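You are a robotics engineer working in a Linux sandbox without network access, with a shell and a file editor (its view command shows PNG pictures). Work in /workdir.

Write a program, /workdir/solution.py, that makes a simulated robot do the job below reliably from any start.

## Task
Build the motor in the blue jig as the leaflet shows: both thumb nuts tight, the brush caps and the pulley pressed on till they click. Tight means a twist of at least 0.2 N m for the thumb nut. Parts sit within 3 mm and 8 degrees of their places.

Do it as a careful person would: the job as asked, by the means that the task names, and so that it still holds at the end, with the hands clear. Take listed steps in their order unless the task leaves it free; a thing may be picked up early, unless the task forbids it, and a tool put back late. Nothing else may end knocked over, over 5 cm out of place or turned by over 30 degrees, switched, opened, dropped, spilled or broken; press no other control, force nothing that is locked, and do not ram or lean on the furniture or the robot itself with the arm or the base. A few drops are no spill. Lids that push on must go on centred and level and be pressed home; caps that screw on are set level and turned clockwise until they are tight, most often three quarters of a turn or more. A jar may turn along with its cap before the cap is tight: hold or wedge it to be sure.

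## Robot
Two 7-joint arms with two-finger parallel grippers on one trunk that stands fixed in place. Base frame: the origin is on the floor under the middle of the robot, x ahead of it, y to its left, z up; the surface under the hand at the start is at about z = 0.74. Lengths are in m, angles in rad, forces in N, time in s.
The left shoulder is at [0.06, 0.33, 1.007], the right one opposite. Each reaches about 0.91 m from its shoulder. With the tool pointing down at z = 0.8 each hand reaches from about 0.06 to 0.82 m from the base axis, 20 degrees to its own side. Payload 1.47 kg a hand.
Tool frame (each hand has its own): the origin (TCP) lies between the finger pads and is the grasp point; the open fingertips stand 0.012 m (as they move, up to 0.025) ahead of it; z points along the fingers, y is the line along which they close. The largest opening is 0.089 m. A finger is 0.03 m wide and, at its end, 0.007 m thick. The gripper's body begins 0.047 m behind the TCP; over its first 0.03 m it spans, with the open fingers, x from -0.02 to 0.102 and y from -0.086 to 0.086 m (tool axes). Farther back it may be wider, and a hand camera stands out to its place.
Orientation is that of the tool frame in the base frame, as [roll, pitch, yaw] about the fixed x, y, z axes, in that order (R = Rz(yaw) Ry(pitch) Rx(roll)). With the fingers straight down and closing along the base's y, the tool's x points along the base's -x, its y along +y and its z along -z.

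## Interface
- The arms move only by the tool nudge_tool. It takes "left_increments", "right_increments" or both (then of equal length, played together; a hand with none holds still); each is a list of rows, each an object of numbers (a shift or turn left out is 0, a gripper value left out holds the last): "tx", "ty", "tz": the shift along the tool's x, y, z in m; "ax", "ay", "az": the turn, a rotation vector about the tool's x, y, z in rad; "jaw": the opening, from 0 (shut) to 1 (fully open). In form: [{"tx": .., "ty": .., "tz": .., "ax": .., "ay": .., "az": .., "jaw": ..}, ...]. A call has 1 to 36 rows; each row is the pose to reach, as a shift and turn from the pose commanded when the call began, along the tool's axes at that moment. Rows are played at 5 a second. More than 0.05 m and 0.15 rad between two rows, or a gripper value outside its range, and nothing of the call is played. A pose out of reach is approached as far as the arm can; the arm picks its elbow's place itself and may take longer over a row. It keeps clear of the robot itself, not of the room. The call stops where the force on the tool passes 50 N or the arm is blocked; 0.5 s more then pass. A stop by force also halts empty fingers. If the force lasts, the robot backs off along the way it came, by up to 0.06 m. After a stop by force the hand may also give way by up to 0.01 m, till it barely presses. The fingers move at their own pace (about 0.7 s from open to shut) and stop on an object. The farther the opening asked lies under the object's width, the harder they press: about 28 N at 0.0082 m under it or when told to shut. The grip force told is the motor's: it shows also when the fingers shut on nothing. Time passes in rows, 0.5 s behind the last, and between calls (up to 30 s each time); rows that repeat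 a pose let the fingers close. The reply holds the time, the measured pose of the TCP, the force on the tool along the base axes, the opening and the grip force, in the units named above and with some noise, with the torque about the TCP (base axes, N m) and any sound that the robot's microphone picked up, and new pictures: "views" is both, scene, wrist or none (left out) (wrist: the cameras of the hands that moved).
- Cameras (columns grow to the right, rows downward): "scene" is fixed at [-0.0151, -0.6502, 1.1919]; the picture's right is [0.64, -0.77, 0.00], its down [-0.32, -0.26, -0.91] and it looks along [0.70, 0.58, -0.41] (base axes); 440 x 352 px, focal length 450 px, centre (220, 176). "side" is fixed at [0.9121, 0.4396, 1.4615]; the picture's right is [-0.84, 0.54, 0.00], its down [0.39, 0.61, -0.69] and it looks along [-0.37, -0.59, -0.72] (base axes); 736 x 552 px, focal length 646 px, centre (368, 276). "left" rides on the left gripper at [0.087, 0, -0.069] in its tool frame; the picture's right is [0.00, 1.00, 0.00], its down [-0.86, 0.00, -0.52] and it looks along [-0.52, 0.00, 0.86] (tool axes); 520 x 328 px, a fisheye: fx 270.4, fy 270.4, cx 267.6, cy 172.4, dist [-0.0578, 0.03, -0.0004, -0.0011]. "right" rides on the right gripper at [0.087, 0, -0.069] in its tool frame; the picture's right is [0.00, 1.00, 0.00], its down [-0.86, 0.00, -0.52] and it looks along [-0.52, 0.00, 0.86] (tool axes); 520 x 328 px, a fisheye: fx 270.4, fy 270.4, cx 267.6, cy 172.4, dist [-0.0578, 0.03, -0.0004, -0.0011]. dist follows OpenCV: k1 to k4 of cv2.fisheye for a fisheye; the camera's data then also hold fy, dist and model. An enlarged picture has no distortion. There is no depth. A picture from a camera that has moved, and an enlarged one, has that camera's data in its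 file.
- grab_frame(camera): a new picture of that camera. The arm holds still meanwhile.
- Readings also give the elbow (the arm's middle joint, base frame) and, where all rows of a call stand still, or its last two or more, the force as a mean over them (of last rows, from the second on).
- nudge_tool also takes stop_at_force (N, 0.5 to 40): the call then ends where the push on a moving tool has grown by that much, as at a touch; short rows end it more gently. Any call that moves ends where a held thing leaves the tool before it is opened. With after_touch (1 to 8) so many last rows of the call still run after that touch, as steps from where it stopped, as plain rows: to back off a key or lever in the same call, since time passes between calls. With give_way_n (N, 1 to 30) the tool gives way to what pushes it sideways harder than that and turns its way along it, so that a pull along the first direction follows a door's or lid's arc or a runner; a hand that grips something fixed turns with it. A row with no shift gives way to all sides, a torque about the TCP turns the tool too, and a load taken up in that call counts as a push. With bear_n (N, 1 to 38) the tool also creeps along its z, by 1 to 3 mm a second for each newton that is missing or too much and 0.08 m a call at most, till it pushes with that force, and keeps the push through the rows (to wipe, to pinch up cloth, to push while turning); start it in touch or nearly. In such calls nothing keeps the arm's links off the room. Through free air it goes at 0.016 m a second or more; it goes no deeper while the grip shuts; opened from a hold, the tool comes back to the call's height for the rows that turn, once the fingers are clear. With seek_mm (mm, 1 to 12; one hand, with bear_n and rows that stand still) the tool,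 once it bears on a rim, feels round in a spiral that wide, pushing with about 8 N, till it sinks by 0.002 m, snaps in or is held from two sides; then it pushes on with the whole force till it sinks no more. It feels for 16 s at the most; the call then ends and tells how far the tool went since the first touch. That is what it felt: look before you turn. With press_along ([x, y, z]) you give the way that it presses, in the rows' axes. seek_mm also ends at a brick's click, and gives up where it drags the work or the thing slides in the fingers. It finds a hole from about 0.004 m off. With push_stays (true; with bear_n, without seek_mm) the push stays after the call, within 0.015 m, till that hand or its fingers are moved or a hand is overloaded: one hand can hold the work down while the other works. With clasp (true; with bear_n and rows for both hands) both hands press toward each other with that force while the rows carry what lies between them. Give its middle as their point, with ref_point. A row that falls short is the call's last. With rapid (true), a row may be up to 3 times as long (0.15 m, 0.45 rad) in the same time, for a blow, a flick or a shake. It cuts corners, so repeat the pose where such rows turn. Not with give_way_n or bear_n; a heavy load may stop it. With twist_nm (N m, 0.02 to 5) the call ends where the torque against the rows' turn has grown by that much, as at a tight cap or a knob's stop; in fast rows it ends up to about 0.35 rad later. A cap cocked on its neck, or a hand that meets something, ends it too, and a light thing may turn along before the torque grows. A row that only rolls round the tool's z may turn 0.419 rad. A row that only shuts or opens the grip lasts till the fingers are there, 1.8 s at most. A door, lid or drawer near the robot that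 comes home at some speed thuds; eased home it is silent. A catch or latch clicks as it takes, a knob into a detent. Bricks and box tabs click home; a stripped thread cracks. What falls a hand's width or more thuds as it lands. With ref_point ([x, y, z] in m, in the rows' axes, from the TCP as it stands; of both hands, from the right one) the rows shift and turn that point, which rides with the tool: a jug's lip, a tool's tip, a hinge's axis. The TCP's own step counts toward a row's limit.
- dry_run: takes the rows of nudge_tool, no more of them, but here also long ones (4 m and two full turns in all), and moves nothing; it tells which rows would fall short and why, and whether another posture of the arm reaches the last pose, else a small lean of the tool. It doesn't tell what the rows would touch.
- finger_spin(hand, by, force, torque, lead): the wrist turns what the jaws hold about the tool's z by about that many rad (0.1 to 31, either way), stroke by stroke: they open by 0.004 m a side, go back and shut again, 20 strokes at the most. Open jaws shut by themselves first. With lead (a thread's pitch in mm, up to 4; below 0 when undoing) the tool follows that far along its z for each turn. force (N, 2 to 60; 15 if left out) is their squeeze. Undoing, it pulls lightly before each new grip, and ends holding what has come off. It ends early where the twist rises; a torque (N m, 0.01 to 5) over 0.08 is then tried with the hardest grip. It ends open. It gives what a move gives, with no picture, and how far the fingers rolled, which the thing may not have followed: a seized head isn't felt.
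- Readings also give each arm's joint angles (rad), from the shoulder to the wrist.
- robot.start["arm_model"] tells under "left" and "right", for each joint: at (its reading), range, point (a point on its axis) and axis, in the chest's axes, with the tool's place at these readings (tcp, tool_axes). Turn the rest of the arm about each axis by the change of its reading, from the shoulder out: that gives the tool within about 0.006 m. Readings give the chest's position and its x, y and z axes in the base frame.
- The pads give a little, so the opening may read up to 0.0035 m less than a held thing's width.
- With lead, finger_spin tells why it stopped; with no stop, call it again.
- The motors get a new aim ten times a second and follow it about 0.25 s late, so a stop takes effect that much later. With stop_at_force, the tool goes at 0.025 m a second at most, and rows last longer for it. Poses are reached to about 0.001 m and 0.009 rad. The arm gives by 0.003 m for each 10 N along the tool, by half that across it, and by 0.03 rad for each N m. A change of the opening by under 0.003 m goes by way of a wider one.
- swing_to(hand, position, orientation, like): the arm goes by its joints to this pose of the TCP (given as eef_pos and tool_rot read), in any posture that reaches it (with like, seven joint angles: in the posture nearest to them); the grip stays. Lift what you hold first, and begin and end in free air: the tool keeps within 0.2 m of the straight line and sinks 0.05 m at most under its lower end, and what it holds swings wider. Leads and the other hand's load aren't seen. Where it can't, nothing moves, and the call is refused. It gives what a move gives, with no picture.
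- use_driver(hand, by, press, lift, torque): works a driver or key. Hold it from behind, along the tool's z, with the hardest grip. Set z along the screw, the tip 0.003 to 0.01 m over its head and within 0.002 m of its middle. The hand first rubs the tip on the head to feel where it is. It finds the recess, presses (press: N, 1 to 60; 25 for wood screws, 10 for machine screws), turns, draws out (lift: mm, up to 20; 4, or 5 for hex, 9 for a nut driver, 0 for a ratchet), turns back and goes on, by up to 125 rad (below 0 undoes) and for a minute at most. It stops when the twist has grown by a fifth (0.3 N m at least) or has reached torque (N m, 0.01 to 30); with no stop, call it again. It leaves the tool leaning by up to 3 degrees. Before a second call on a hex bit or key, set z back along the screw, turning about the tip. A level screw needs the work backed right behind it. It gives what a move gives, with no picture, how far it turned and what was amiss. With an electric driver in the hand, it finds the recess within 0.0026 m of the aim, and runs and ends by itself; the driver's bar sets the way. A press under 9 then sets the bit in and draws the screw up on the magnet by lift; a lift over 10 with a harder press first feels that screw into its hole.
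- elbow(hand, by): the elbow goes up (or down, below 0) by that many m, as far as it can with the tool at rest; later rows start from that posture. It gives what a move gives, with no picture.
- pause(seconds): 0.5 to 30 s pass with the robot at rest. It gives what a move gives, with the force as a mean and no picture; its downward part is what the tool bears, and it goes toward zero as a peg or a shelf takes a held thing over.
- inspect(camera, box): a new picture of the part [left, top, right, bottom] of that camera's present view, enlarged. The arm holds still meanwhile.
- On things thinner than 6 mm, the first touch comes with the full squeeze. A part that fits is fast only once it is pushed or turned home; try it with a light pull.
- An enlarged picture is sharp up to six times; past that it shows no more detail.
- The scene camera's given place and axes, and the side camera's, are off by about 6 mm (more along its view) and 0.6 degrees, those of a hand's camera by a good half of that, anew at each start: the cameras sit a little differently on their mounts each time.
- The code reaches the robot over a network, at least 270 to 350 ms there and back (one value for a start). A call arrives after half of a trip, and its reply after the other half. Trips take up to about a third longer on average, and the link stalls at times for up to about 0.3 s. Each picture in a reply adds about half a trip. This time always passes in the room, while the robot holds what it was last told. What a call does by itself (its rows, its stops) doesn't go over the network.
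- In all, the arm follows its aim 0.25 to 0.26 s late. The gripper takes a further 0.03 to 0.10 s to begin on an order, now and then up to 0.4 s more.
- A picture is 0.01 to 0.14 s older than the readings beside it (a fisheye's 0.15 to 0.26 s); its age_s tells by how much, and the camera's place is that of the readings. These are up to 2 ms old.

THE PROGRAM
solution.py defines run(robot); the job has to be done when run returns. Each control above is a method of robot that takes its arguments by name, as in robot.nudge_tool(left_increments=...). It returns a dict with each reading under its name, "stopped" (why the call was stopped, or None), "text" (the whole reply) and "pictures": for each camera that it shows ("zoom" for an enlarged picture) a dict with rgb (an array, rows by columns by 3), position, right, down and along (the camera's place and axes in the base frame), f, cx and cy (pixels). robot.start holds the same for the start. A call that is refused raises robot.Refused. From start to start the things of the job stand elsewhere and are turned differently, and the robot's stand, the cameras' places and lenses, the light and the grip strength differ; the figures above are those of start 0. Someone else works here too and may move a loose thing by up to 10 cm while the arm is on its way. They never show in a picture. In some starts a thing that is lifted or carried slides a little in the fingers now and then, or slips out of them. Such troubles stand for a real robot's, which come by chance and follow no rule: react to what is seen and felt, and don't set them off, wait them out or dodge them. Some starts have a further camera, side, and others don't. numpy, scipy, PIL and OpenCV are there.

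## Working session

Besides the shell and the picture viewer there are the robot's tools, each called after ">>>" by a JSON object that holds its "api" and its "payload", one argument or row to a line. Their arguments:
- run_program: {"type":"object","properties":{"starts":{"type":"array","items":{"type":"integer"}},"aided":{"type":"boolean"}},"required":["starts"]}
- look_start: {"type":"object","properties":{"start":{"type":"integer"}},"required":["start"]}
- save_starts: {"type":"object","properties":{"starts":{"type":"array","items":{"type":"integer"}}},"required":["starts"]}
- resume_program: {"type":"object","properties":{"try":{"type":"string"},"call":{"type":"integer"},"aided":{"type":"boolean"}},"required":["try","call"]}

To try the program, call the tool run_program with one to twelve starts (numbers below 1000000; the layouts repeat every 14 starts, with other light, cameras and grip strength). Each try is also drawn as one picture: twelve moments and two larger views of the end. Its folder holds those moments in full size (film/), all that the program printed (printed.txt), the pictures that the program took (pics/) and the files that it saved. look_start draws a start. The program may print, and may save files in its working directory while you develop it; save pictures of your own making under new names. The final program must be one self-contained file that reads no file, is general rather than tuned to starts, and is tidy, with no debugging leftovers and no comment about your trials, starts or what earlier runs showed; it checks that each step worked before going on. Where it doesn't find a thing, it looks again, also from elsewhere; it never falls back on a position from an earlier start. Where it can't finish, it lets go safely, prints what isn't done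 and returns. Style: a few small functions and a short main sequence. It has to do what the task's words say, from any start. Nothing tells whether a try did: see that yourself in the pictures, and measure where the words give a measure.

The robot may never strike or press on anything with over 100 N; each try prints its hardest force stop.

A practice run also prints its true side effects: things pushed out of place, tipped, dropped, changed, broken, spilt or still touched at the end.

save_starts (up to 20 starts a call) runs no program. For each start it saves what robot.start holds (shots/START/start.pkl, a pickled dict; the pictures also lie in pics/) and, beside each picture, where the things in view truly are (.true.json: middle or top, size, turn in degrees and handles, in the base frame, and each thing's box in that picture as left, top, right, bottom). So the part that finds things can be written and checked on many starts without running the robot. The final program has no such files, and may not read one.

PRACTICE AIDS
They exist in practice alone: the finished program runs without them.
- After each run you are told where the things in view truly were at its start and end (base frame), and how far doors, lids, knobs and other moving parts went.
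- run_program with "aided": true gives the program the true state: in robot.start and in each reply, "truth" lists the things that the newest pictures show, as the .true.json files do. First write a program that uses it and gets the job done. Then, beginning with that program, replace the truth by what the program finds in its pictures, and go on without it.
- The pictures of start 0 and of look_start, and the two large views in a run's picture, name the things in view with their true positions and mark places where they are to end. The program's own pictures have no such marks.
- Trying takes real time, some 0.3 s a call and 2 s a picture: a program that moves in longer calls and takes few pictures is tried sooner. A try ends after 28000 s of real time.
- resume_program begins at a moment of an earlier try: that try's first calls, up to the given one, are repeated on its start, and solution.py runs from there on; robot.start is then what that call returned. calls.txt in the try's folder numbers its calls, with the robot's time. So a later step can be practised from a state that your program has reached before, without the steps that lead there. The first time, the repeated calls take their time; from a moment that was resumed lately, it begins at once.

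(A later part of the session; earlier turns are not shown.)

View /workdir/v/a.png

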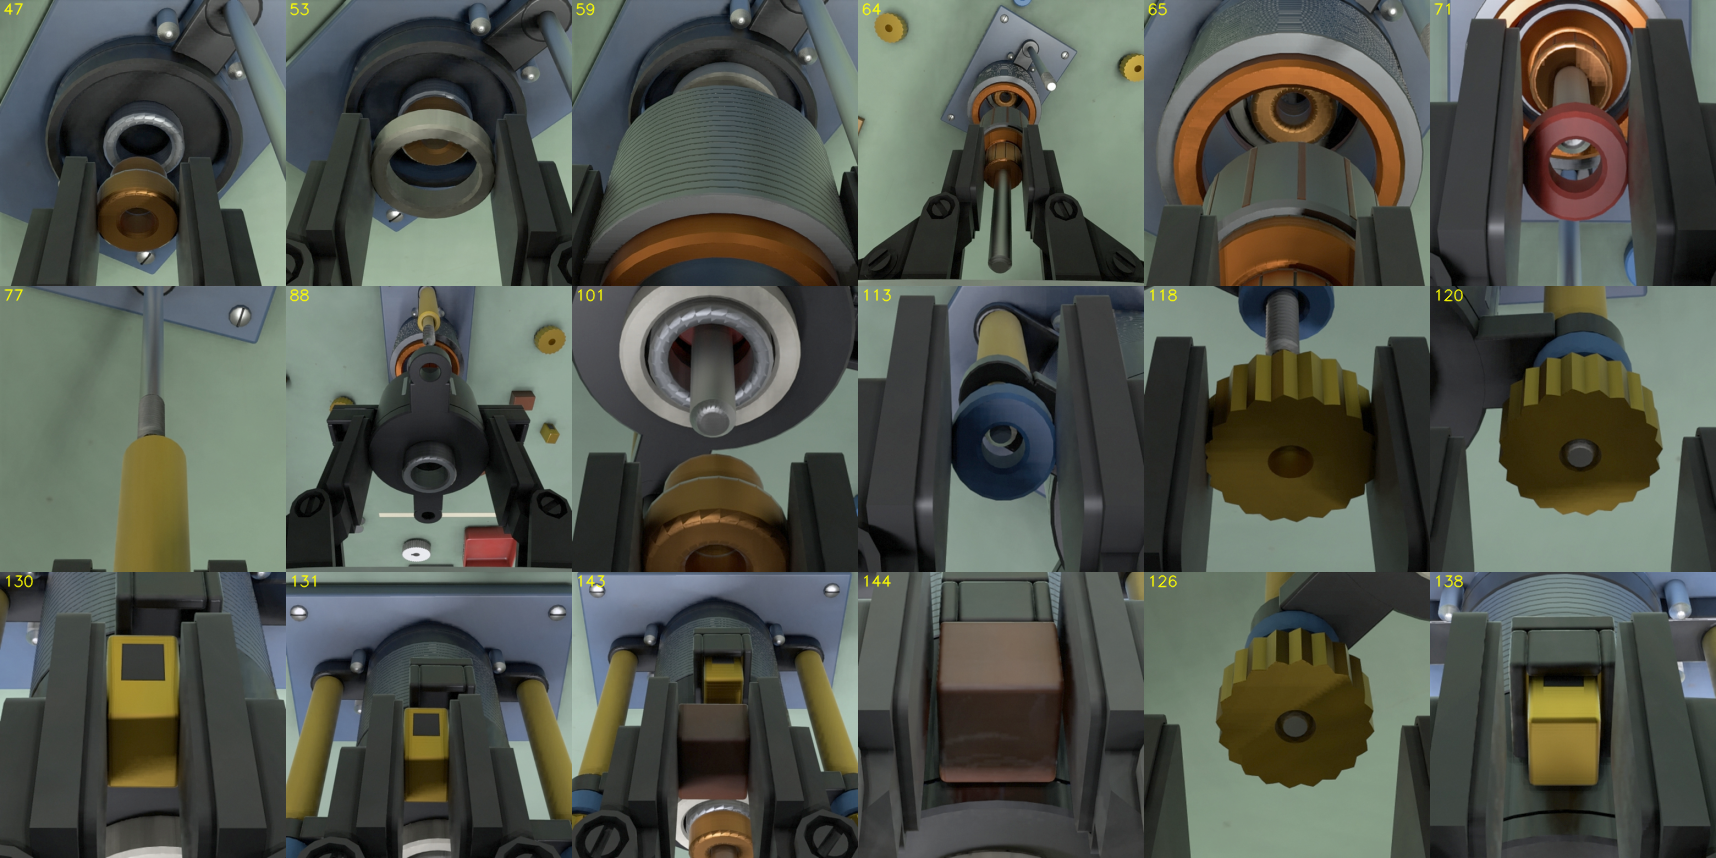

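```bash
cd /workdir && ls && wc -l src/*.py && cat src/a_geom.py src/b_parts.py
```

```text
build.py
cal0.py
cals.pkl
calt.py
dev.py
ld.py
lg.sh
lib.py
lib0.py
m0.pkl
meas.py
mk.py
mont.py
mount0.pkl
o1
o2
pics
plant.py
rect.py
runs
shots
solution.py
src
start0
sv.py
t.py
tr.py
v
wl.py
x_mot.py
x_none.py
x_survey.py
  109 src/a_geom.py
   95 src/b_parts.py
  162 src/c_view.py
  142 src/d_hand.py
  161 src/e_find.py
  127 src/f_plan.py
  247 src/g_work.py
 1043 total
"""Builds the sewing machine motor in the blue jig.

Lengths are in mm, angles in rad, poses are 4 x 4 matrices in the robot's base frame.
A part's own frame has its origin in the middle of its foot and z pointing up.
"""
import itertools
from dataclasses import dataclass
from functools import cache, cached_property

import cv2
import numpy as np
from scipy import ndimage
from scipy.optimize import least_squares
from scipy.spatial import ConvexHull
from scipy.spatial.transform import Rotation

PI = np.pi
inv, norm = np.linalg.inv, np.linalg.norm


class Trouble(Exception):
    """A step did not work out."""


# ---------------------------------------------------------------- geometry

def pose(x=0.0, y=0.0, z=0.0, yaw=0.0, pitch=0.0, roll=0.0):
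    matrix = np.eye(4)
    matrix[:3, :3] = Rotation.from_euler("xyz", [roll, pitch, yaw]).as_matrix()
    matrix[:3, 3] = x, y, z
    return matrix


def twist(vector):
    """The pose of a shift and a rotation vector."""
    matrix = np.eye(4)
    matrix[:3, :3] = cv2.Rodrigues(np.array(vector[3:], float))[0]
    matrix[:3, 3] = vector[:3]
    return matrix


def untwist(matrix):
    return np.r_[matrix[:3, 3], Rotation.from_matrix(matrix[:3, :3]).as_rotvec()]


def carry(matrix, points):
    return np.asarray(points) @ matrix[:3, :3].T + matrix[:3, 3]


def raised(matrix, height):
    return pose(z=height) @ matrix


def wrap(angle):
    return (angle + PI) % (2 * PI) - PI


def bearing(vector):
    return np.arctan2(vector[1], vector[0])


def apart(a, b):
    """The level distance between two poses."""
    return norm(a[:2, 3] - b[:2, 3])


def circle(radius, z, x=0.0, y=0.0):
    angles = np.linspace(0, 2 * PI, 32 if radius > 7 else 16, endpoint=False)
    return np.c_[x + radius * np.cos(angles), y + radius * np.sin(angles), np.full(len(angles), z)]


def oblong(half_x, half_y, z, x=0.0, y=0.0):
    return np.array([[x + a * half_x, y + b * half_y, z] for a, b in ((1, 1), (-1, 1), (-1, -1), (1, -1))])


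class Solid:
    """A convex body, given by its level rims from the bottom up."""

    def __init__(self, *rims):
        self.rims = rims
        self.corners = np.vstack(rims)
        self.faces = np.unique(ConvexHull(self.corners).equations.round(5), axis=0)

    def hides(self, points, eye, slack=0.0):
        """Which of the points it hides from the eye (all in its own frame)."""
        rays = eye - points
        rays /= norm(rays, axis=1)[:, None]
        outside = points @ self.faces[:, :3].T + self.faces[:, 3] + 0.05
        slope = rays @ self.faces[:, :3].T + 1e-12
        enter = np.where(slope < 0, -outside / slope, 0).max(axis=1)
        leave = np.where(slope > 0, -outside / slope, np.inf).min(axis=1)
        return leave > np.maximum(enter, slack)


def lathe(*profile, x=0.0, y=0.0):
    return Solid(*(circle(radius, z, x, y) for radius, z in profile))


def rod(radius, low, high, bevel=0.0, x=0.0, y=0.0):
    if not bevel:
        return lathe((radius, low), (radius, high), x=x, y=y)
    return lathe((radius, low + bevel), (radius, high - bevel), (radius - bevel, high), x=x, y=y)


def block(half_x, half_y, low, high, bevel=0.0, x=0.0, y=0.0):
    rims = [oblong(half_x, half_y, z, x, y) for z in (low + bevel, high - bevel)]
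    return Solid(*rims, *([oblong(half_x - bevel, half_y - bevel, high, x, y)] if bevel else []))


# ---------------------------------------------------------------- the parts

@dataclass(eq=False)
class Kind:
    """The shape and look of a kind of part, and how it is gripped."""
    name: str
    solids: list
    marks: list                 # further edges that show from above, such as bores
    tone: tuple                 # its colour, as View.tones measures it
    patch: tuple                # inner radius, outer radius and height of a ring that has this colour
    band: tuple = (0, 0)        # between which heights the fingers may hold it
    holds: tuple = ()           # the ways to hold it: width, place along its x, direction of the hand's camera
    turns: int = 24             # how many turns about its z look alike; 24 stands for a round part
    count: int = 1

    def __post_init__(self):
        self.corners = np.vstack([solid.corners for solid in self.solids])
        self.height = self.corners[:, 2].max()
        self.middle = np.array([0.0, 0.0, self.height / 2])
        self.radius = norm(self.corners[:, :2], axis=1).max()
        self.size = norm(self.corners - self.middle, axis=1).max()


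@dataclass(eq=False)
class Thing:
    kind: Kind
    place: np.ndarray

    def __iter__(self):
        return iter((self.kind, self.place))

    @property
    def middle(self):
        return carry(self.place, self.kind.middle)

    @property
    def upright(self):
        return self.place[2, 2] > 0.9


STUD, BRUSH = 46.0, 40.5
BOTH = (-1, 1)
BLACK, WHITE, GREY = (-0.9, 0.14, -0.15), (0.43, 0.13, -0.1), (0.15, 0.14, -0.14)
RED, BLUE, NAVY, BROWN = (-0.3, 0.75, -0.03), (-0.1, -0.22, -0.44), (-0.2, -0.04, -0.38), (-0.66, 0.57, 0.12)
BRASS, BRONZE, COPPER, WOOD = (-0.43, 0.35, 0.78), (-0.45, 0.47, 0.38), (-0.7, 0.62, 0.42), (0.0, 0.37, 0.26)


def ring_kind(name, radius, bore, tone, count):
    return Kind(name, [rod(radius, 0, 8, 0.8)], [circle(bore, 7.2), circle(bore + 0.8, 8)],
                tone, (bore + 0.5, radius - 0.5, 7), (1.7, 8), [(2 * radius, 0, 0)], count=count)


JIG = Kind("jig", [block(65, 42, 0, 10, 0.9)],
           [circle(3.9, 10, 57 * a, 34 * b) for a in BOTH for b in BOTH], NAVY, (0, 70, 7), turns=2)
SOCKET = Kind("socket", [rod(19, 5, 24, 1)], [circle(4.6, 23), circle(5.6, 24)], WOOD, (6, 18, 20))
STUDDED_BELL = Kind(
    "studded end bell",
    [rod(29, 0, 18, 0.6), Solid(*(np.vstack([circle(7.5, z, STUD)[np.r_[24:32, 0:9]], circle(7.5, z, -STUD)[8:25]])
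                                  for z in (0.5, 9.7)))]
    + [lathe((3, 10), (3, 118.5), (1.8, 120), x=STUD * side) for side in BOTH],
    [circle(25.5, 17.7), circle(11.7, 17), circle(8.5, 17)], BLACK, (13, 28, 14),
    (88, 120), [(6, STUD * side, PI / 2) for side in BOTH], turns=2)
TOP_BELL = Kind(
    "top end bell",
    [rod(29, 0, 39, 0.6), rod(12, 38, 49, 1)] + [solid for side in BOTH for solid in (
        rod(8, 31, 39, x=STUD * side), block(6.5, 7.5, 31, 39, x=34.5 * side),
        block(9.3, 11.3, 6, 21.7, y=BRUSH * side))],
    [circle(8.5, 48)] + [mark for side in BOTH for mark in (
        circle(4.1, 39, STUD * side), oblong(6.6, 8.6, 21.7, y=BRUSH * side))], BLACK, (13, 28, 36),
    (24, 39), [(58, 0, 0)], turns=2)
BUSH = Kind("bronze bush", [rod(8, 0.5, 9), rod(11, 9, 18, 1)], [circle(4.4, 17), circle(5.6, 18)],
            BRONZE, (4, 10, 14), (10.5, 18), [(22, 0, 0)], count=2)
OIL_RING = ring_kind("oil ring", 17.5, 12.6, WHITE, 2)
COLLAR = ring_kind("thrust collar", 9, 4.5, RED, 1)
WASHER = ring_kind("thick washer", 9, 3.6, BLUE, 2)
FIELD_RING = Kind("field ring", [rod(29, 6, 46, 0.6), rod(24.5, 0, 52, 1.5)], [circle(18.7, 50.5), circle(20, 52)],
                  COPPER, (19, 24, 52), (20, 46), [(58, 0, 0)])
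ARMATURE = Kind(
    "armature",
    [rod(4, 0, 118, 1), lathe((16.5, 18), (17.5, 19), (17.5, 47), (16.5, 48)), lathe((11, 12), (15, 16), (15, 18)),
     lathe((15, 48), (15, 51), (10, 56)), rod(10, 55, 72, 0.8)], [], COPPER, (0, 10, 64), (57.5, 72), [(20, 0, 0)])
SLEEVE = Kind("stud sleeve", [rod(6.5, 0, 79, 0.8)], [circle(3.6, 78.2), circle(4.4, 79)],
              BRASS, (0, 6, 64), (55, 79), [(13, 0, 0)], count=2)
NUT = Kind("thumb nut", [rod(12.6, 4, 15), rod(9, 0, 4)], [circle(3.35, 15)],
           BRASS, (4, 12, 14), (6, 15), [(26, 0, 0)], count=2)
CARTRIDGE = Kind("brush cartridge", [block(8, 6, 0, 20, 0.8)], [],
                 BRASS, (0, 6, 14), (13, 20), [(12, 0, 0), (16, 0, PI / 2)], turns=2, count=2)
CAP = Kind("brush cap", [block(11.3, 9.3, 0, 14, 0.8)], [],
           BROWN, (0, 9, 7), (2, 14), [(18.6, 0, 0), (22.6, 0, PI / 2)], turns=2, count=2)
PULLEY = Kind("pulley", [lathe((12, 0), (12, 3), (8, 7)), rod(8, 7, 9), lathe((8, 9), (12, 13), (12, 16))], [],
              GREY, (0, 11, 14), (1.7, 16), [(24, 0, 0)])
PARTS = [STUDDED_BELL, TOP_BELL, FIELD_RING, SLEEVE, OIL_RING, NUT, BUSH, CARTRIDGE, CAP, COLLAR, WASHER, PULLEY,
         ARMATURE]
```

```bash
cd /workdir && cat src/c_view.py src/d_hand.py
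```

```text
# ---------------------------------------------------------------- pictures

def camera_pose(picture):
    matrix = pose(*1000 * np.array(picture["position"]))
    matrix[:3, :3] = Rotation.from_matrix(np.array([picture[k] for k in ("right", "down", "along")]).T).as_matrix()
    return matrix


class View:
    """A picture with its camera, and with the gripper that may stand in it."""

    def __init__(self, picture, camera, tool=None, opening=0.0):
        self.rgb = np.asarray(picture["rgb"], np.float32)
        self.size = np.array(self.rgb.shape[1::-1])
        self.focal, self.centre = picture["f"], np.array([picture["cx"], picture["cy"]]) - 0.5
        self.fisheye = picture["dist"] if picture.get("model") == "fisheye" else None
        self.camera, self.tool = camera, tool
        self.fingers = [block(half_x, half_y, back, front, x=x, y=y)
                        for x, y, half_x, half_y, back, front in (finger_boxes(opening) if tool is not None else ())]

    def pixels(self, local):
        if self.fisheye is None:
            return self.centre + self.focal * local[:, :2] / np.maximum(local[:, 2:], 1.0)
        radius = np.hypot(local[:, 0], local[:, 1]) + 1e-9
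        angle = np.minimum(np.arctan2(radius, local[:, 2]), 1.5)
        bent = angle * np.polyval([*self.fisheye[::-1], 1.0], angle ** 2)
        return self.centre + self.focal * local[:, :2] * (bent / radius)[:, None]

    def project(self, points):
        return self.pixels(carry(inv(self.camera), points))

    def colours(self, pixels):
        """The picture's colours at a table of pixel places."""
        return cv2.remap(self.rgb, pixels.astype(np.float32), None, cv2.INTER_LINEAR, borderMode=cv2.BORDER_REPLICATE)

    def frames(self, pixels):
        inside = np.all((pixels > 3) & (pixels < self.size - 4), axis=1)
        return inside if self.fisheye is None else inside & (norm(pixels - self.centre, axis=1) < 0.93 * self.focal)

    def shows(self, points, things=(), slack=0.3):
        """Which points are in the picture, and behind neither the fingers nor the things (kind, pose)."""
        seen = self.frames(self.project(points))
        screens = [(solid, place) for kind, place in things for solid in kind.solids]
        for solid, place in screens + [(solid, self.tool) for solid in self.fingers]:
            back = inv(place)
            seen[seen] = ~solid.hides(carry(back, points[seen]), carry(back, self.camera[:3, 3]),
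                                      np.broadcast_to(slack, len(points))[seen])
        return seen

    @cached_property
    def tones(self):
        """Brightness, red over green and green over blue, each against the green table; nan on the fingers."""
        tones = np.log(self.rgb + 8) @ np.float32([[1 / 3, 1, 0], [1 / 3, -1, 1], [1 / 3, 0, -1]])
        lit = tones[self.rgb.min(axis=2) >= min(50, np.median(self.rgb.min(axis=2)))]
        green = lit[:, 2] - lit[:, 1]
        tones -= np.median(lit[green >= np.median(green)], axis=0)
        hidden = np.zeros(tones.shape[:2], np.uint8)
        for solid in self.fingers:
            cv2.fillConvexPoly(hidden, cv2.convexHull(self.project(carry(self.tool, solid.corners)).astype(np.int32)), 1)
        tones[cv2.dilate(hidden, np.ones((9, 9))) > 0] = np.nan
        return tones

    def scale(self, point):
        """Pixels to the mm at a point."""
        local = carry(inv(self.camera), point)
        return self.focal / (local[2] if self.fisheye is None else norm(local))


def outline(view, kind, place, others=()):
    """Points on the edges that the view should show of a part (in its own frame), with their normals in the picture."""
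    pieces = [(rim, np.roll(rim, -1, axis=0), 0.3) for solid in kind.solids for rim in solid.rims]
    if carry(inv(place), view.camera[:3, 3])[2] > kind.height:
        pieces += [(mark, np.roll(mark, -1, axis=0), 3.0) for mark in kind.marks]
    for solid in kind.solids:
        hull = cv2.convexHull(view.project(carry(place, solid.corners)).astype(np.float32), returnPoints=False)[:, 0]
        a, b = solid.corners[hull], solid.corners[np.roll(hull, -1)]
        flanks = abs(a[:, 2] - b[:, 2]) > 2
        pieces.append((a[flanks], b[flanks], 0.3))
    begin, end = (np.vstack([piece[k] for piece in pieces]) for k in (0, 1))
    slack = np.concatenate([np.full(len(piece[0]), piece[2]) for piece in pieces])
    lengths = norm(end - begin, axis=1)
    steps = (np.arange(600) + 0.5) * lengths.sum() / 600
    index = np.searchsorted(np.cumsum(lengths), steps)
    along = (end - begin)[index] / lengths[index, None]
    points = end[index] - along * (np.cumsum(lengths)[index] - steps)[:, None]
    seen = view.shows(carry(place, points), [(kind, place), *others], slack[index])
    points, along = points[seen], along[seen]
    tangents = view.project(carry(place, points + 0.1 * along)) - view.project(carry(place, points))
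    return points, tangents[:, ::-1] * [1, -1] / (norm(tangents, axis=1)[:, None] + 1e-12)


class Edges:
    """What a view shows across the expected edges of a part, up to a span to either side."""

    def __init__(self, view, kind, place, span, others=()):
        self.view = view
        self.points, self.normals = outline(view, kind, place, others)
        if len(self.points) < 20:
            return
        self.scale = view.scale(carry(place, kind.middle))
        self.step = max(0.5, span * self.scale / 16)
        self.half = int(span * self.scale / self.step) + 5
        self.spots = view.project(carry(place, self.points))
        across = self.step * np.arange(-self.half, self.half + 1)
        shades = np.log(view.colours(self.spots[:, None] + self.normals[:, None] * across[:, None]) + 25)
        slope = norm(ndimage.gaussian_filter1d(shades, 1.3, axis=1, order=1, mode="nearest"), axis=2)
        self.strength = slope / (slope + 0.06)

    def shift(self, place, camera=None):
        """How many pixels each point moves along its normal for another pose of the part or the camera."""
        local = carry(inv(self.view.camera if camera is None else camera) @ place, self.points)
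        return np.sum((self.view.pixels(local) - self.spots) * self.normals, axis=1)

    def nearest(self):
        """For each point, how many pixels off the nearest clear edge lies, and how strong that is."""
        left, middle, right = self.strength[:, :-2], self.strength[:, 1:-1], self.strength[:, 2:]
        offsets = np.arange(1 - self.half, self.half) + (right - left) / (4 * middle - 2 * left - 2 * right + 1e-9)
        peaks = np.where((middle > left) & (middle >= right), middle, 0.0)
        best = np.arange(len(peaks)), np.argmax(peaks / (1 + (offsets / 4) ** 2), axis=1)
        return np.where(peaks[best] > 0, offsets[best] * self.step, 99.0), peaks[best]


ON_TABLE, SHIFTS, UPRIGHT = np.eye(6)[[0, 1, 5]], np.eye(6)[:3], np.eye(6)[[0, 1, 2, 5]]


def fit(views, kind, place, ways=ON_TABLE, spans=(4.0, 1.5, 0.6), others=()):
    """Lays a part's edges on those in the views, by shifts and turns about its middle (rows of ways).

    Returns the pose, and the share of its edges that the views bear out.
    """
    if kind.turns > 2:
        ways = ways[abs(ways[:, 3:] @ place[:3, 2]) < 0.9]
    ways = ways / [1, 1, 1, kind.size, kind.size, kind.size]

    def moved(amounts):
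        centre = pose(*carry(place, kind.middle))
        return centre @ twist(amounts @ ways) @ inv(centre) @ place

    for span in spans:
        found = [edges for view in views if len((edges := Edges(view, kind, place, span, others)).points) >= 20]
        if not found:
            return place, 0.0
        slopes = [np.array([edges.shift(moved(0.1 * way)) / 0.1 for way in np.eye(len(ways))]) for edges in found]
        trials = np.array(list(itertools.product(np.linspace(-span, span, 17 - 2 * len(ways)), repeat=len(ways))))
        merit = 0.0
        for edges, slope in zip(found, slopes):
            columns = np.clip(np.rint(trials @ slope / edges.step).astype(int) + edges.half, 0, 2 * edges.half)
            merit = merit + edges.strength[np.arange(len(edges.points)), columns].sum(axis=1)
        place = moved(trials[np.argmax(merit)])
    found = [edges for view in views if len((edges := Edges(view, kind, place, 0.4, others)).points) >= 20]
    if not found:
        return place, 0.0
    slope = np.hstack([[edges.shift(moved(0.1 * way)) / 0.1 for way in np.eye(len(ways))] for edges in found]).T
    offsets, strength = np.hstack([edges.nearest() for edges in found])
    play = np.concatenate([np.full(len(edges.points), max(1.0, 0.3 * edges.scale)) for edges in found])
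    amounts = np.zeros(len(ways))
    for _ in range(6):
        weights = strength / (1 + ((offsets - slope @ amounts) / play) ** 2) ** 2
        amounts = np.linalg.solve(slope.T * weights @ slope + 0.1 * np.eye(len(ways)), slope.T @ (weights * offsets))
    return moved(amounts), np.mean((abs(offsets - slope @ amounts) < play) & (strength > 0.2))


# ---------------------------------------------------------------- hands

FULL_OPENING = 88.7
ARM_LENGTH = 642.0
WRIST_RANGE = 2.95
ROW_KEYS = ("tx", "ty", "tz", "ax", "ay", "az")


def tip_length(opening):
    """How far the fingertips stand ahead of the TCP: they swing on links of 55 mm."""
    return np.sqrt(55.0 ** 2 - (opening / 2 - 8.9) ** 2) - 30.0


def finger_boxes(opening):
    """The fingers as rows of (middle x, middle y, half x, half y, back z, front z) in the tool frame."""
    half, tip = opening / 2, tip_length(opening)
    return [box for side in (-1, 1) for box in (
        (0, side * (half + 3.5), 15, 3.5, tip - 70, tip),
        (0, side * (half + 10), 9, 3.5, tip - 70, tip - 9),
        (0, side * (half + 15), 15, 8, tip - 70, tip - 36),
        (0, side * (half + 30), 9, 9, tip - 80, tip - 48),
        (0, side * (half + 44), 9, 9, tip - 100, tip - 62))]


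def tool_pose(place, heading, lean=(0.0, 0.0)):
    """Fingers down, the camera toward the heading, and the whole leant about a level axis."""
    return twist([*place, *lean, 0]) @ pose(yaw=heading, roll=PI)


def heading_and_lean(tool):
    axis = np.cross([0, 0, -1], tool[:3, 2])
    lean = axis * np.arctan2(norm(axis), -tool[2, 2]) / max(norm(axis), 1e-9)
    return bearing((twist([0, 0, 0, *-lean]) @ tool)[:, 0]), lean[:2]


class Hand:
    """One arm with its gripper and its camera."""

    def __init__(self, robot, name):
        self.robot, self.name = robot, name
        self.side = 1 if name == "left" else -1
        start = robot.start
        self.shoulder = 1000 * (np.array(start["chest position"]) + start["arm_model"][name]["point"][0])
        self.read(start)
        self.load = None
        picture = start["pictures"].get(name) or robot.grab_frame(camera=name)["pictures"][name]
        self.given_mount = self.mount = inv(self.tool) @ camera_pose(picture)
        self.first_view = View(picture, self.tool @ self.mount, self.tool, self.opening)

    def read(self, reply):
        roll, pitch, yaw = reply[self.name + "_tool_rot"]
        self.tool = pose(*1000 * np.array(reply[self.name + "_eef_pos"]), yaw, pitch, roll)
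        self.opening = 1000 * reply[self.name + "_gripper_width"]
        self.force = np.array(reply[self.name + "_wrist_force"])
        self.wrist = self.side * reply[self.name + "_joint angles"][6]
        return reply

    def outward(self, tool):
        return bearing(tool[:3, 3] - self.shoulder)

    def stretch(self, tool):
        """How far from the shoulder the wrist must at least be for this pose."""
        shoulder = carry(inv(tool), self.shoulder)
        return np.hypot(norm(shoulder[:2]) - 76.0, shoulder[2] + 247.0)

    def wrist_at(self, tool):
        return wrap(heading_and_lean(tool)[0] - self.outward(tool))

    def reaches(self, tool):
        return self.stretch(tool) < ARM_LENGTH and abs(self.wrist_at(tool)) < WRIST_RANGE

    def drawn_in(self, tool):
        """The pose, shifted toward the shoulder as far as the arm's length asks for."""
        out = self.outward(tool)
        for _ in range(100):
            if self.stretch(tool) < ARM_LENGTH:
                break
            tool = pose(-4 * np.cos(out), -4 * np.sin(out)) @ tool
        return tool

    def play(self, poses, opening=None, **options):
        """Runs the poses as the rows of one call."""
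        rows = []
        for target in poses:
            row = dict(zip(ROW_KEYS, (untwist(inv(self.tool) @ target) / [1000, 1000, 1000, 1, 1, 1]).tolist()))
            if opening is not None:
                row["jaw"] = float(np.clip(opening / FULL_OPENING, 0, 1))
            rows.append(row)
        return self.read(self.robot.nudge_tool(**{self.name + "_increments": rows}, **options))

    def way_to(self, target, step):
        """Poses along the straight line, turning the way round that the wrist allows."""
        heading, lean = heading_and_lean(self.tool)
        unwound = self.outward(self.tool) + self.wrist
        begin = np.r_[self.tool[:3, 3], unwound + wrap(heading - unwound), lean]
        end = np.r_[target[:3, 3], self.outward(target) + self.wrist_at(target), heading_and_lean(target)[1]]
        short = begin[3] + wrap(end[3] - begin[3])
        if abs(short - self.outward(target)) < 3.25 or abs(short - begin[3]) < 0.05:
            end[3] = short
        change = end - begin
        count = int(max(norm(change[:3]) / step, norm(change[3:]) / 0.125)) + 1
        return [tool_pose(state[:3], state[3], state[4:]) for state in np.linspace(begin, end, count + 1)[1:]]

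    def move(self, target, opening=None, step=40.0, rest=0):
        """Goes straight to the target through free air, and rests there for some rows."""
        poses = [self.drawn_in(tool) for tool in self.way_to(target, step)[:-1]] + [target] * (1 + rest)
        while poses:
            turns = np.cumsum([norm(untwist(inv(a) @ b)[3:]) for a, b in zip([self.tool] + poses, poses[:36])])
            count = int(np.sum(turns < 3.0))
            reply, poses = self.play(poses[:count], opening), poses[count:]
            if reply["stopped"]:
                raise Trouble(f"the {self.name} hand was stopped: {reply['stopped']}")

    def set_opening(self, opening):
        self.play([self.tool] * 2, opening)

    def rise(self, height):
        if self.tool[2, 3] < height - 3:
            self.move(self.drawn_in(raised(self.tool, height - self.tool[2, 3])))

    def park(self):
        place = self.shoulder + [240, 110 * self.side, 0]
        if norm(self.tool[:3, 3] - place) > 20:
            self.rise(place[2] - 60)
            self.move(tool_pose(place, bearing(place - self.shoulder) + np.clip(self.wrist, -2.6, 2.6)))

    def look(self, point=None, radius=0.0):
        """A picture of the hand's camera: all of it, or enlarged round a point."""
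        if point is None:
            picture = self.robot.grab_frame(camera=self.name)["pictures"][self.name]
        else:
            local = carry(inv(self.tool @ self.mount), point)
            lens = self.first_view
            half = np.clip(lens.focal * radius / norm(local), 43, lens.size[1] / 2 - 1)
            middle = np.clip(lens.pixels(local[None])[0], half, lens.size - half)
            box = [int(value) for value in (*(middle - half), *(middle + half))]
            picture = self.robot.inspect(camera=self.name, box=box)["pictures"]["zoom"]
        tool = camera_pose(picture) @ inv(self.given_mount)
        tool[:3, 3] = self.tool[:3, 3]
        return View(picture, tool @ self.mount, tool, self.opening)
```

```bash
cd /workdir && cat src/e_find.py src/f_plan.py
```

```text
# ---------------------------------------------------------------- finding things

ROUGH_TABLE = 740.0
NEAR, FAR = 280.0, 930.0


def disc(radius):
    return np.uint8(np.hypot(*np.mgrid[-radius:radius + 1, -radius:radius + 1]) < radius + 0.5)


class Chart:
    """Several views laid onto level planes; on each plane, what lies at that height comes out sharp."""
    CELL = 2.0

    def __init__(self, views, table, low, high):
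        self.views, self.table = views, table
        self.grid = np.dstack(np.meshgrid(*(np.arange(a, b, self.CELL) for a, b in zip(low, high)), indexing="ij"))
        self.planes = {}

    def plane(self, height):
        """The median tones of the views at a height over the table."""
        if height not in self.planes:
            points = np.insert(self.grid.reshape(-1, 2), 2, self.table + height, axis=1)
            layers = []
            for view in self.views:
                pixels = view.project(points)
                pixels[~view.frames(pixels)] = -9
                layers.append(cv2.remap(view.tones, np.float32(pixels.reshape(self.grid.shape)), None, cv2.INTER_LINEAR,
                                        borderValue=(np.nan,) * 3))
            layers = np.sort(np.stack(layers, axis=-1))
            seen = np.isfinite(layers).sum(axis=-1, keepdims=True)
            middle = np.concatenate([(seen - 1) // 2, seen // 2], axis=-1)
            self.planes[height] = np.nan_to_num(np.take_along_axis(layers, middle, axis=-1).mean(axis=-1))
        return self.planes[height]

    def likeness(self, tone, height):
        return np.exp(-0.5 * norm((self.plane(height) - tone) / (np.abs(tone) * 0.2 + [0.3, 0.04, 0.05]), axis=2) ** 2)

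    @cached_property
    def clutter(self):
        """Where anything stands on the table."""
        tones = self.plane(7)
        strange = (norm(tones[..., 1:], axis=2) > 0.1) | (tones[..., 0] < -0.8)
        return cv2.morphologyEx(np.uint8(ndimage.binary_fill_holes(strange)), cv2.MORPH_OPEN, disc(3))

    @cached_property
    def leaflets(self):
        """Where the leaflets stand: they are wide, and reach to the back of the table."""
        labels = ndimage.label(cv2.morphologyEx(self.clutter, cv2.MORPH_OPEN, np.ones((15, 31))))[0]
        return np.isin(labels, labels[self.grid[..., 0] > FAR - 10]) & (labels > 0)

    def spots(self, tone, inner, outer, height, count):
        """The best places for a ring of this tone with none of it farther outside, as (merit, point)."""
        reach = int(outer / self.CELL) + 7
        radii = self.CELL * np.hypot(*np.mgrid[-reach:reach + 1, -reach:reach + 1])
        ring, around = (radii >= inner) & (radii <= outer), abs(radii - outer - 8) < 4
        merit = cv2.filter2D(self.likeness(tone, height), -1, ring / ring.sum() - around / around.sum())
        merit[self.leaflets] = 0
        peaks = (merit == ndimage.maximum_filter(merit, 13)) & (merit > max(0.08, 0.25 * merit.max()))
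        found = [(value, np.r_[point, self.table + height]) for value, point in zip(merit[peaks], self.grid[peaks])]
        return sorted(found, key=lambda spot: -spot[0])[:count]

    def best_views(self, point, others):
        views = [view for view in self.views if view.shows(point[None], others)[0]]
        return sorted(views, key=lambda view: -view.scale(point))[:5]

    def candidates(self, kind, others, attitudes=(np.eye(4),)):
        """Places where the views show such a part, apart from the other things, as (merit, thing), the best first."""
        found = []
        for attitude in attitudes:
            inner, outer, height = kind.patch
            anchor = carry(attitude, [0, 0, height])
            lowest = min(0.0, carry(attitude, kind.corners)[:, 2].min())
            turn = PI if kind.turns == 2 else 0.0
            if abs(attitude[2, 2]) < 0.99:
                inner, turn = 0, 2 * PI
            for merit, spot in self.spots(kind.tone, inner, outer, round(anchor[2] - lowest), kind.count + 4):
                if any(covers(other, spot) for other in others):
                    continue
                near = [other for other in others if norm(other.middle - spot) < 110]
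                views = self.best_views(spot, near)
                guesses = [pose(*spot[:2], self.table - lowest, yaw) @ pose(*-anchor[:2]) @ attitude
                           for yaw in np.linspace(0, turn, int(turn * kind.size / 11) + 1, endpoint=False)]
                place = max((fit(views[:3], kind, guess, spans=(6,)) for guess in guesses), key=lambda hit: hit[1])[0]
                place = fit(views, kind, place, SHIFTS, (kind.height / 10 + 2, 2), near)[0]
                place, support = fit(views, kind, place, UPRIGHT, (1.5,), near)
                found.append((support * merit ** 0.25, Thing(kind, place)))
                log('   cand', kind.name, merit, support, short(place))  #dev
        return sorted(found, key=lambda hit: -hit[0])


def covers(thing, point):
    """Whether a point lies within the thing, as seen from above."""
    shadow = cv2.convexHull(np.float32(carry(thing.place, thing.kind.corners)[:, :2]))
    return cv2.pointPolygonTest(shadow, (float(point[0]), float(point[1])), False) > 0


def find_jig(hands):
    """Roughly where the blue jig is: from the first pictures, else from more of them."""
    views = [hand.first_view for hand in hands]
    for y in (150, 400, None):
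        spots = Chart(views, ROUGH_TABLE, (250, -700), (900, 700)).spots(JIG.tone, *JIG.patch, 1)
        log('jig', spots)  #dev
        if spots and spots[0][0] > 0.3:
            return pose(*spots[0][1][:2], ROUGH_TABLE)
        for hand in hands if y else ():
            hand.move(tool_pose((520, y * hand.side, ROUGH_TABLE + 260), 2.4 * hand.side), rest=1)
            views.append(hand.look())
            hand.park()
    raise Trouble("the blue jig was not found")


def views_round(hand, jig):
    """Enlarged pictures of the jig from all sides, with the jig in different places of the lens."""
    views, middle = [], carry(jig, JIG.middle)
    outward, way = hand.outward(jig), np.copysign(1, hand.wrist)
    for turn, lean, sight, distance in (
            (2.7, (0, 0), (0, 0.05), 290), (1.7, (0.3, -0.15), (0.45, -0.25), 270), (0.7, (0, -0.4), (-0.4, -0.3), 300),
            (-0.4, (0, -0.15), (0, 0), 270), (-1.5, (-0.3, -0.15), (0, -0.35), 250),
            (-2.6, (0, -0.35), (-0.45, -0.2), 330), (-2.7, (0, 0), (0.4, -0.3), 260)):
        tool = tool_pose((0, 0, 0), outward + way * turn, pose(yaw=outward)[:2, :2] @ lean)
        ray = np.r_[sight, 1.0]
        tool[:3, 3] = middle - carry(tool @ hand.mount, distance * ray / norm(ray))
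        tool[2, 3] = max(tool[2, 3], jig[2, 3] + 185)
        hand.move(hand.drawn_in(tool), rest=2)
        views.append(hand.look(middle, 95))
    return views


def calibrate(albums, jig):
    """Finds how each camera truly sits on its hand, from that hand's views of the jig. Returns the jig's pose."""
    pairs = [(index, view) for index, album in enumerate(albums.values()) for view in album]
    views = [view for _, view in pairs]
    jig = max((fit(views[::4], JIG, jig @ pose(yaw=yaw), spans=(20, 6)) for yaw in np.arange(0, PI, PI / 8)),
              key=lambda hit: sum(fit([view], JIG, hit[0], spans=(8,))[1] for view in views[::4]))[0]
    places = [fit([view], JIG, fit([view], JIG, jig, spans=(16, 6))[0], UPRIGHT, (5, 2))[0] for view in views]
    mounts = [hand.mount for hand in albums]
    for loss in ("soft_l1", "cauchy", "cauchy"):
        found = [(index, Edges(view, JIG, place, 0.4)) for (index, view), place in zip(pairs, places)]
        found = [(index, edges, *edges.nearest()) for index, edges in found if len(edges.points) >= 20]

        def corrected(x):
            return jig @ pose(*x[:4]), [mount @ twist(change) for mount, change in zip(mounts, x[4:].reshape(-1, 6))]

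        def misfit(x):
            place, seats = corrected(x)
            return np.concatenate([(edges.shift(place, edges.view.tool @ seats[index]) - offsets) * (strength > 0.2)
                                   for index, edges, offsets, strength in found])

        jig, mounts = corrected(least_squares(misfit, np.zeros(4 + 6 * len(mounts)), loss=loss, f_scale=0.7,
                                              x_scale="jac").x)
        places = [jig] * len(views)
        for index, view in pairs:
            view.camera = view.tool @ mounts[index]
    if min(fit(album, JIG, jig, spans=())[1] for album in albums.values()) < 0.5:
        raise Trouble("the pictures of the jig do not agree")
    for hand, mount in zip(albums, mounts):
        hand.mount = mount
    return jig


# ---------------------------------------------------------------- planning

def box_points(x, y, half_x, half_y, back, front, step=3.0):
    """Points all over the surface of a box."""
    axes = [np.linspace(low, high, int((high - low) / step) + 2)
            for low, high in ((x - half_x, x + half_x), (y - half_y, y + half_y), (back, front))]
    points = np.stack(np.meshgrid(*axes, indexing="ij"), axis=-1)
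    skin = np.ones(points.shape[:3], bool)
    skin[1:-1, 1:-1, 1:-1] = False
    return points[skin]


@cache
def gripper_points(width, opening):
    """The room that the gripper takes while its fingers go from an opening to a width, in the tool frame."""
    boxes = [(0, 0, 20, 50, -77, -47, 5), (0, 0, 37, 52, -170, -77, 6), (0, 0, 48, 48, -300, -170, 12),
             (-45, 0, 13, 17, -127, -85, 5), (89, 0, 15, 15, -100, -65, 5), (65, 0, 30, 10, -135, -100, 6)]
    return np.vstack([box_points(*box) for box in boxes + finger_boxes(width) + finger_boxes(opening)])


class Relief:
    """The heights of all that stands on the table, to tell how much room there is for a hand that comes from above."""
    MARGINS = (1, 3, 6, 12)

    def __init__(self, corner, ground, things):
        self.corner = corner
        heights = ground.copy()
        for kind, place in things:
            for solid in kind.solids:
                points = carry(place, solid.corners)
                cells = np.rint(points[:, 1::-1] - corner[::-1]).astype(np.int32)
                shadow = cv2.fillConvexPoly(np.zeros(ground.shape, np.uint8), cv2.convexHull(cells), 1) > 0
                heights[shadow] = np.maximum(heights[shadow], points[:, 2].max())
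        self.layers = [cv2.dilate(heights, disc(margin)) for margin in self.MARGINS]

    def room(self, points):
        """How many of the margins the points keep."""
        cells = np.clip(np.rint(points[:, :2] - self.corner).astype(int), 0, np.array(self.layers[0].shape) - 1)
        for kept, layer in enumerate(self.layers):
            if np.any(points[:, 2] < layer[cells[:, 0], cells[:, 1]] + 0.8):
                return kept
        return len(self.layers)


def ground_of(chart, things):
    """The table's heights, mm by mm, with all that is not one of the things: leaflets, the rack, other people's work."""
    unknown = chart.clutter.copy()
    for kind, place in things:
        cells = np.int32((carry(place, kind.corners)[:, 1::-1] - chart.grid[0, 0, ::-1]) / chart.CELL)
        shadow = cv2.fillConvexPoly(np.zeros_like(unknown), cv2.convexHull(cells), 1)
        unknown[cv2.dilate(shadow, disc(int(3 + min(kind.height, 50) / 5))) > 0] = 0
    unknown = cv2.morphologyEx(unknown, cv2.MORPH_OPEN, disc(5))
    heights = np.where(unknown, 10 + 2 * chart.CELL * ndimage.distance_transform_edt(unknown), 0).clip(0, 120)
    rack = cv2.morphologyEx(np.uint8(chart.likeness(WOOD, 7) > 0.1), cv2.MORPH_CLOSE, disc(8))
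    heights[cv2.morphologyEx(rack, cv2.MORPH_OPEN, np.ones((15, 15))) > 0] = 7
    behind = np.cumsum(np.cumsum(chart.leaflets, axis=0) > 0, axis=0) * chart.CELL
    heights = np.maximum(heights, np.minimum(3 * behind, 290))
    return np.float32(np.kron(heights, np.ones((2, 2))) + chart.table)


def grip_on(kind, hold, lean, shift, stances):
    """The tool's pose in the part's frame, for a lean about the closing line, and how deep the pads reach.

    The fingertips go as deep as the part's band allows, and stay off the table in each stance of the part.
    """
    _, x, yaw = hold
    low, high = kind.band
    grip = pose(x, 0, (low + high) / 2, yaw, -lean, PI)
    depth = (high - low) / 2
    for stance in stances:
        up = stance[2, :3]
        floor = low if up[2] > 0.9 else (kind.corners @ up).min() + 1.7
        along, _, ahead = up @ grip[:3, :3]
        depth = min(depth, (up @ grip[:3, 3] - floor - 15 * abs(along) - along * shift) / max(-ahead, 1e-3))
    return grip @ pose(-shift, 0, depth - tip_length(hold[0])), depth


@dataclass
class Plan:
    """Which hand takes a part, how, and where to."""
    cost: float
    hand: Hand
    width: float
    grip: np.ndarray
    start: np.ndarray
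    goal: np.ndarray


PICK_GAP, RELEASE_GAP = 10.0, 5.0
TRAVEL_HEIGHT = 160.0
LEANS = np.radians([0, 10, -10, 20, -20, 30, -30, 40, 50, 60])


def look_alikes(kind, place):
    return [place @ pose(yaw=yaw) for yaw in np.linspace(0, 2 * PI, kind.turns, endpoint=False)]


def stance_cost(hand, relief, table, place, grip, width, gap):
    """What speaks against holding a part like this at a place; infinite where it cannot be done."""
    tool = place @ grip
    high = raised(tool, max(0.0, table + TRAVEL_HEIGHT - place[2, 3]))
    if abs(tool[2, 1]) > 0.05 or tool[2, 2] > -0.45 or not (hand.reaches(tool) and hand.reaches(high)):
        return np.inf
    cost = (np.inf, 3.0, 1.2, 0.4, 0.0)[relief.room(carry(tool, gripper_points(width, width + gap)))]
    sight = np.linspace(carry(tool, hand.mount[:3, 3]), carry(tool, [0, 0, tip_length(width) - 4]), 50)[:-6]
    cost += (2.0, 0.6, 0.3, 0.1, 0.0)[relief.room(sight)]
    return cost + (hand.wrist_at(tool) / PI) ** 4 + 2 * (hand.stretch(high) / ARM_LENGTH) ** 6


def plan_move(hands, relief, table, thing, goals, leans=LEANS, holds=None):
    """The best way to take a thing to one of the goals, or None."""
    kind, best = thing.kind, None
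    ends = [look_alikes(kind, thing.place), [alike for goal in goals for alike in look_alikes(kind, goal)]]
    for lean, hold, hand in itertools.product(leans, holds or kind.holds, hands):
        for shift in (-np.sign(lean) * np.array([8, 12]) if lean else (0, 7, -7)):
            grip, depth = grip_on(kind, hold, lean, shift, [thing.place, goals[0]])
            cost, places = 5 * abs(lean) + abs(shift) / 8 + 3 * (1 - 2 * depth / np.ptp(kind.band)), []
            for end, gap in zip(ends, (PICK_GAP, RELEASE_GAP)):
                if cost < (best.cost if best else np.inf):
                    costs = [stance_cost(hand, relief, table, place, grip, hold[0], gap) for place in end]
                    cost += min(costs)
                    places.append(end[np.argmin(costs)])
            if cost < (best.cost if best else np.inf):
                best = Plan(cost, hand, hold[0], grip, *places)
    return best
```

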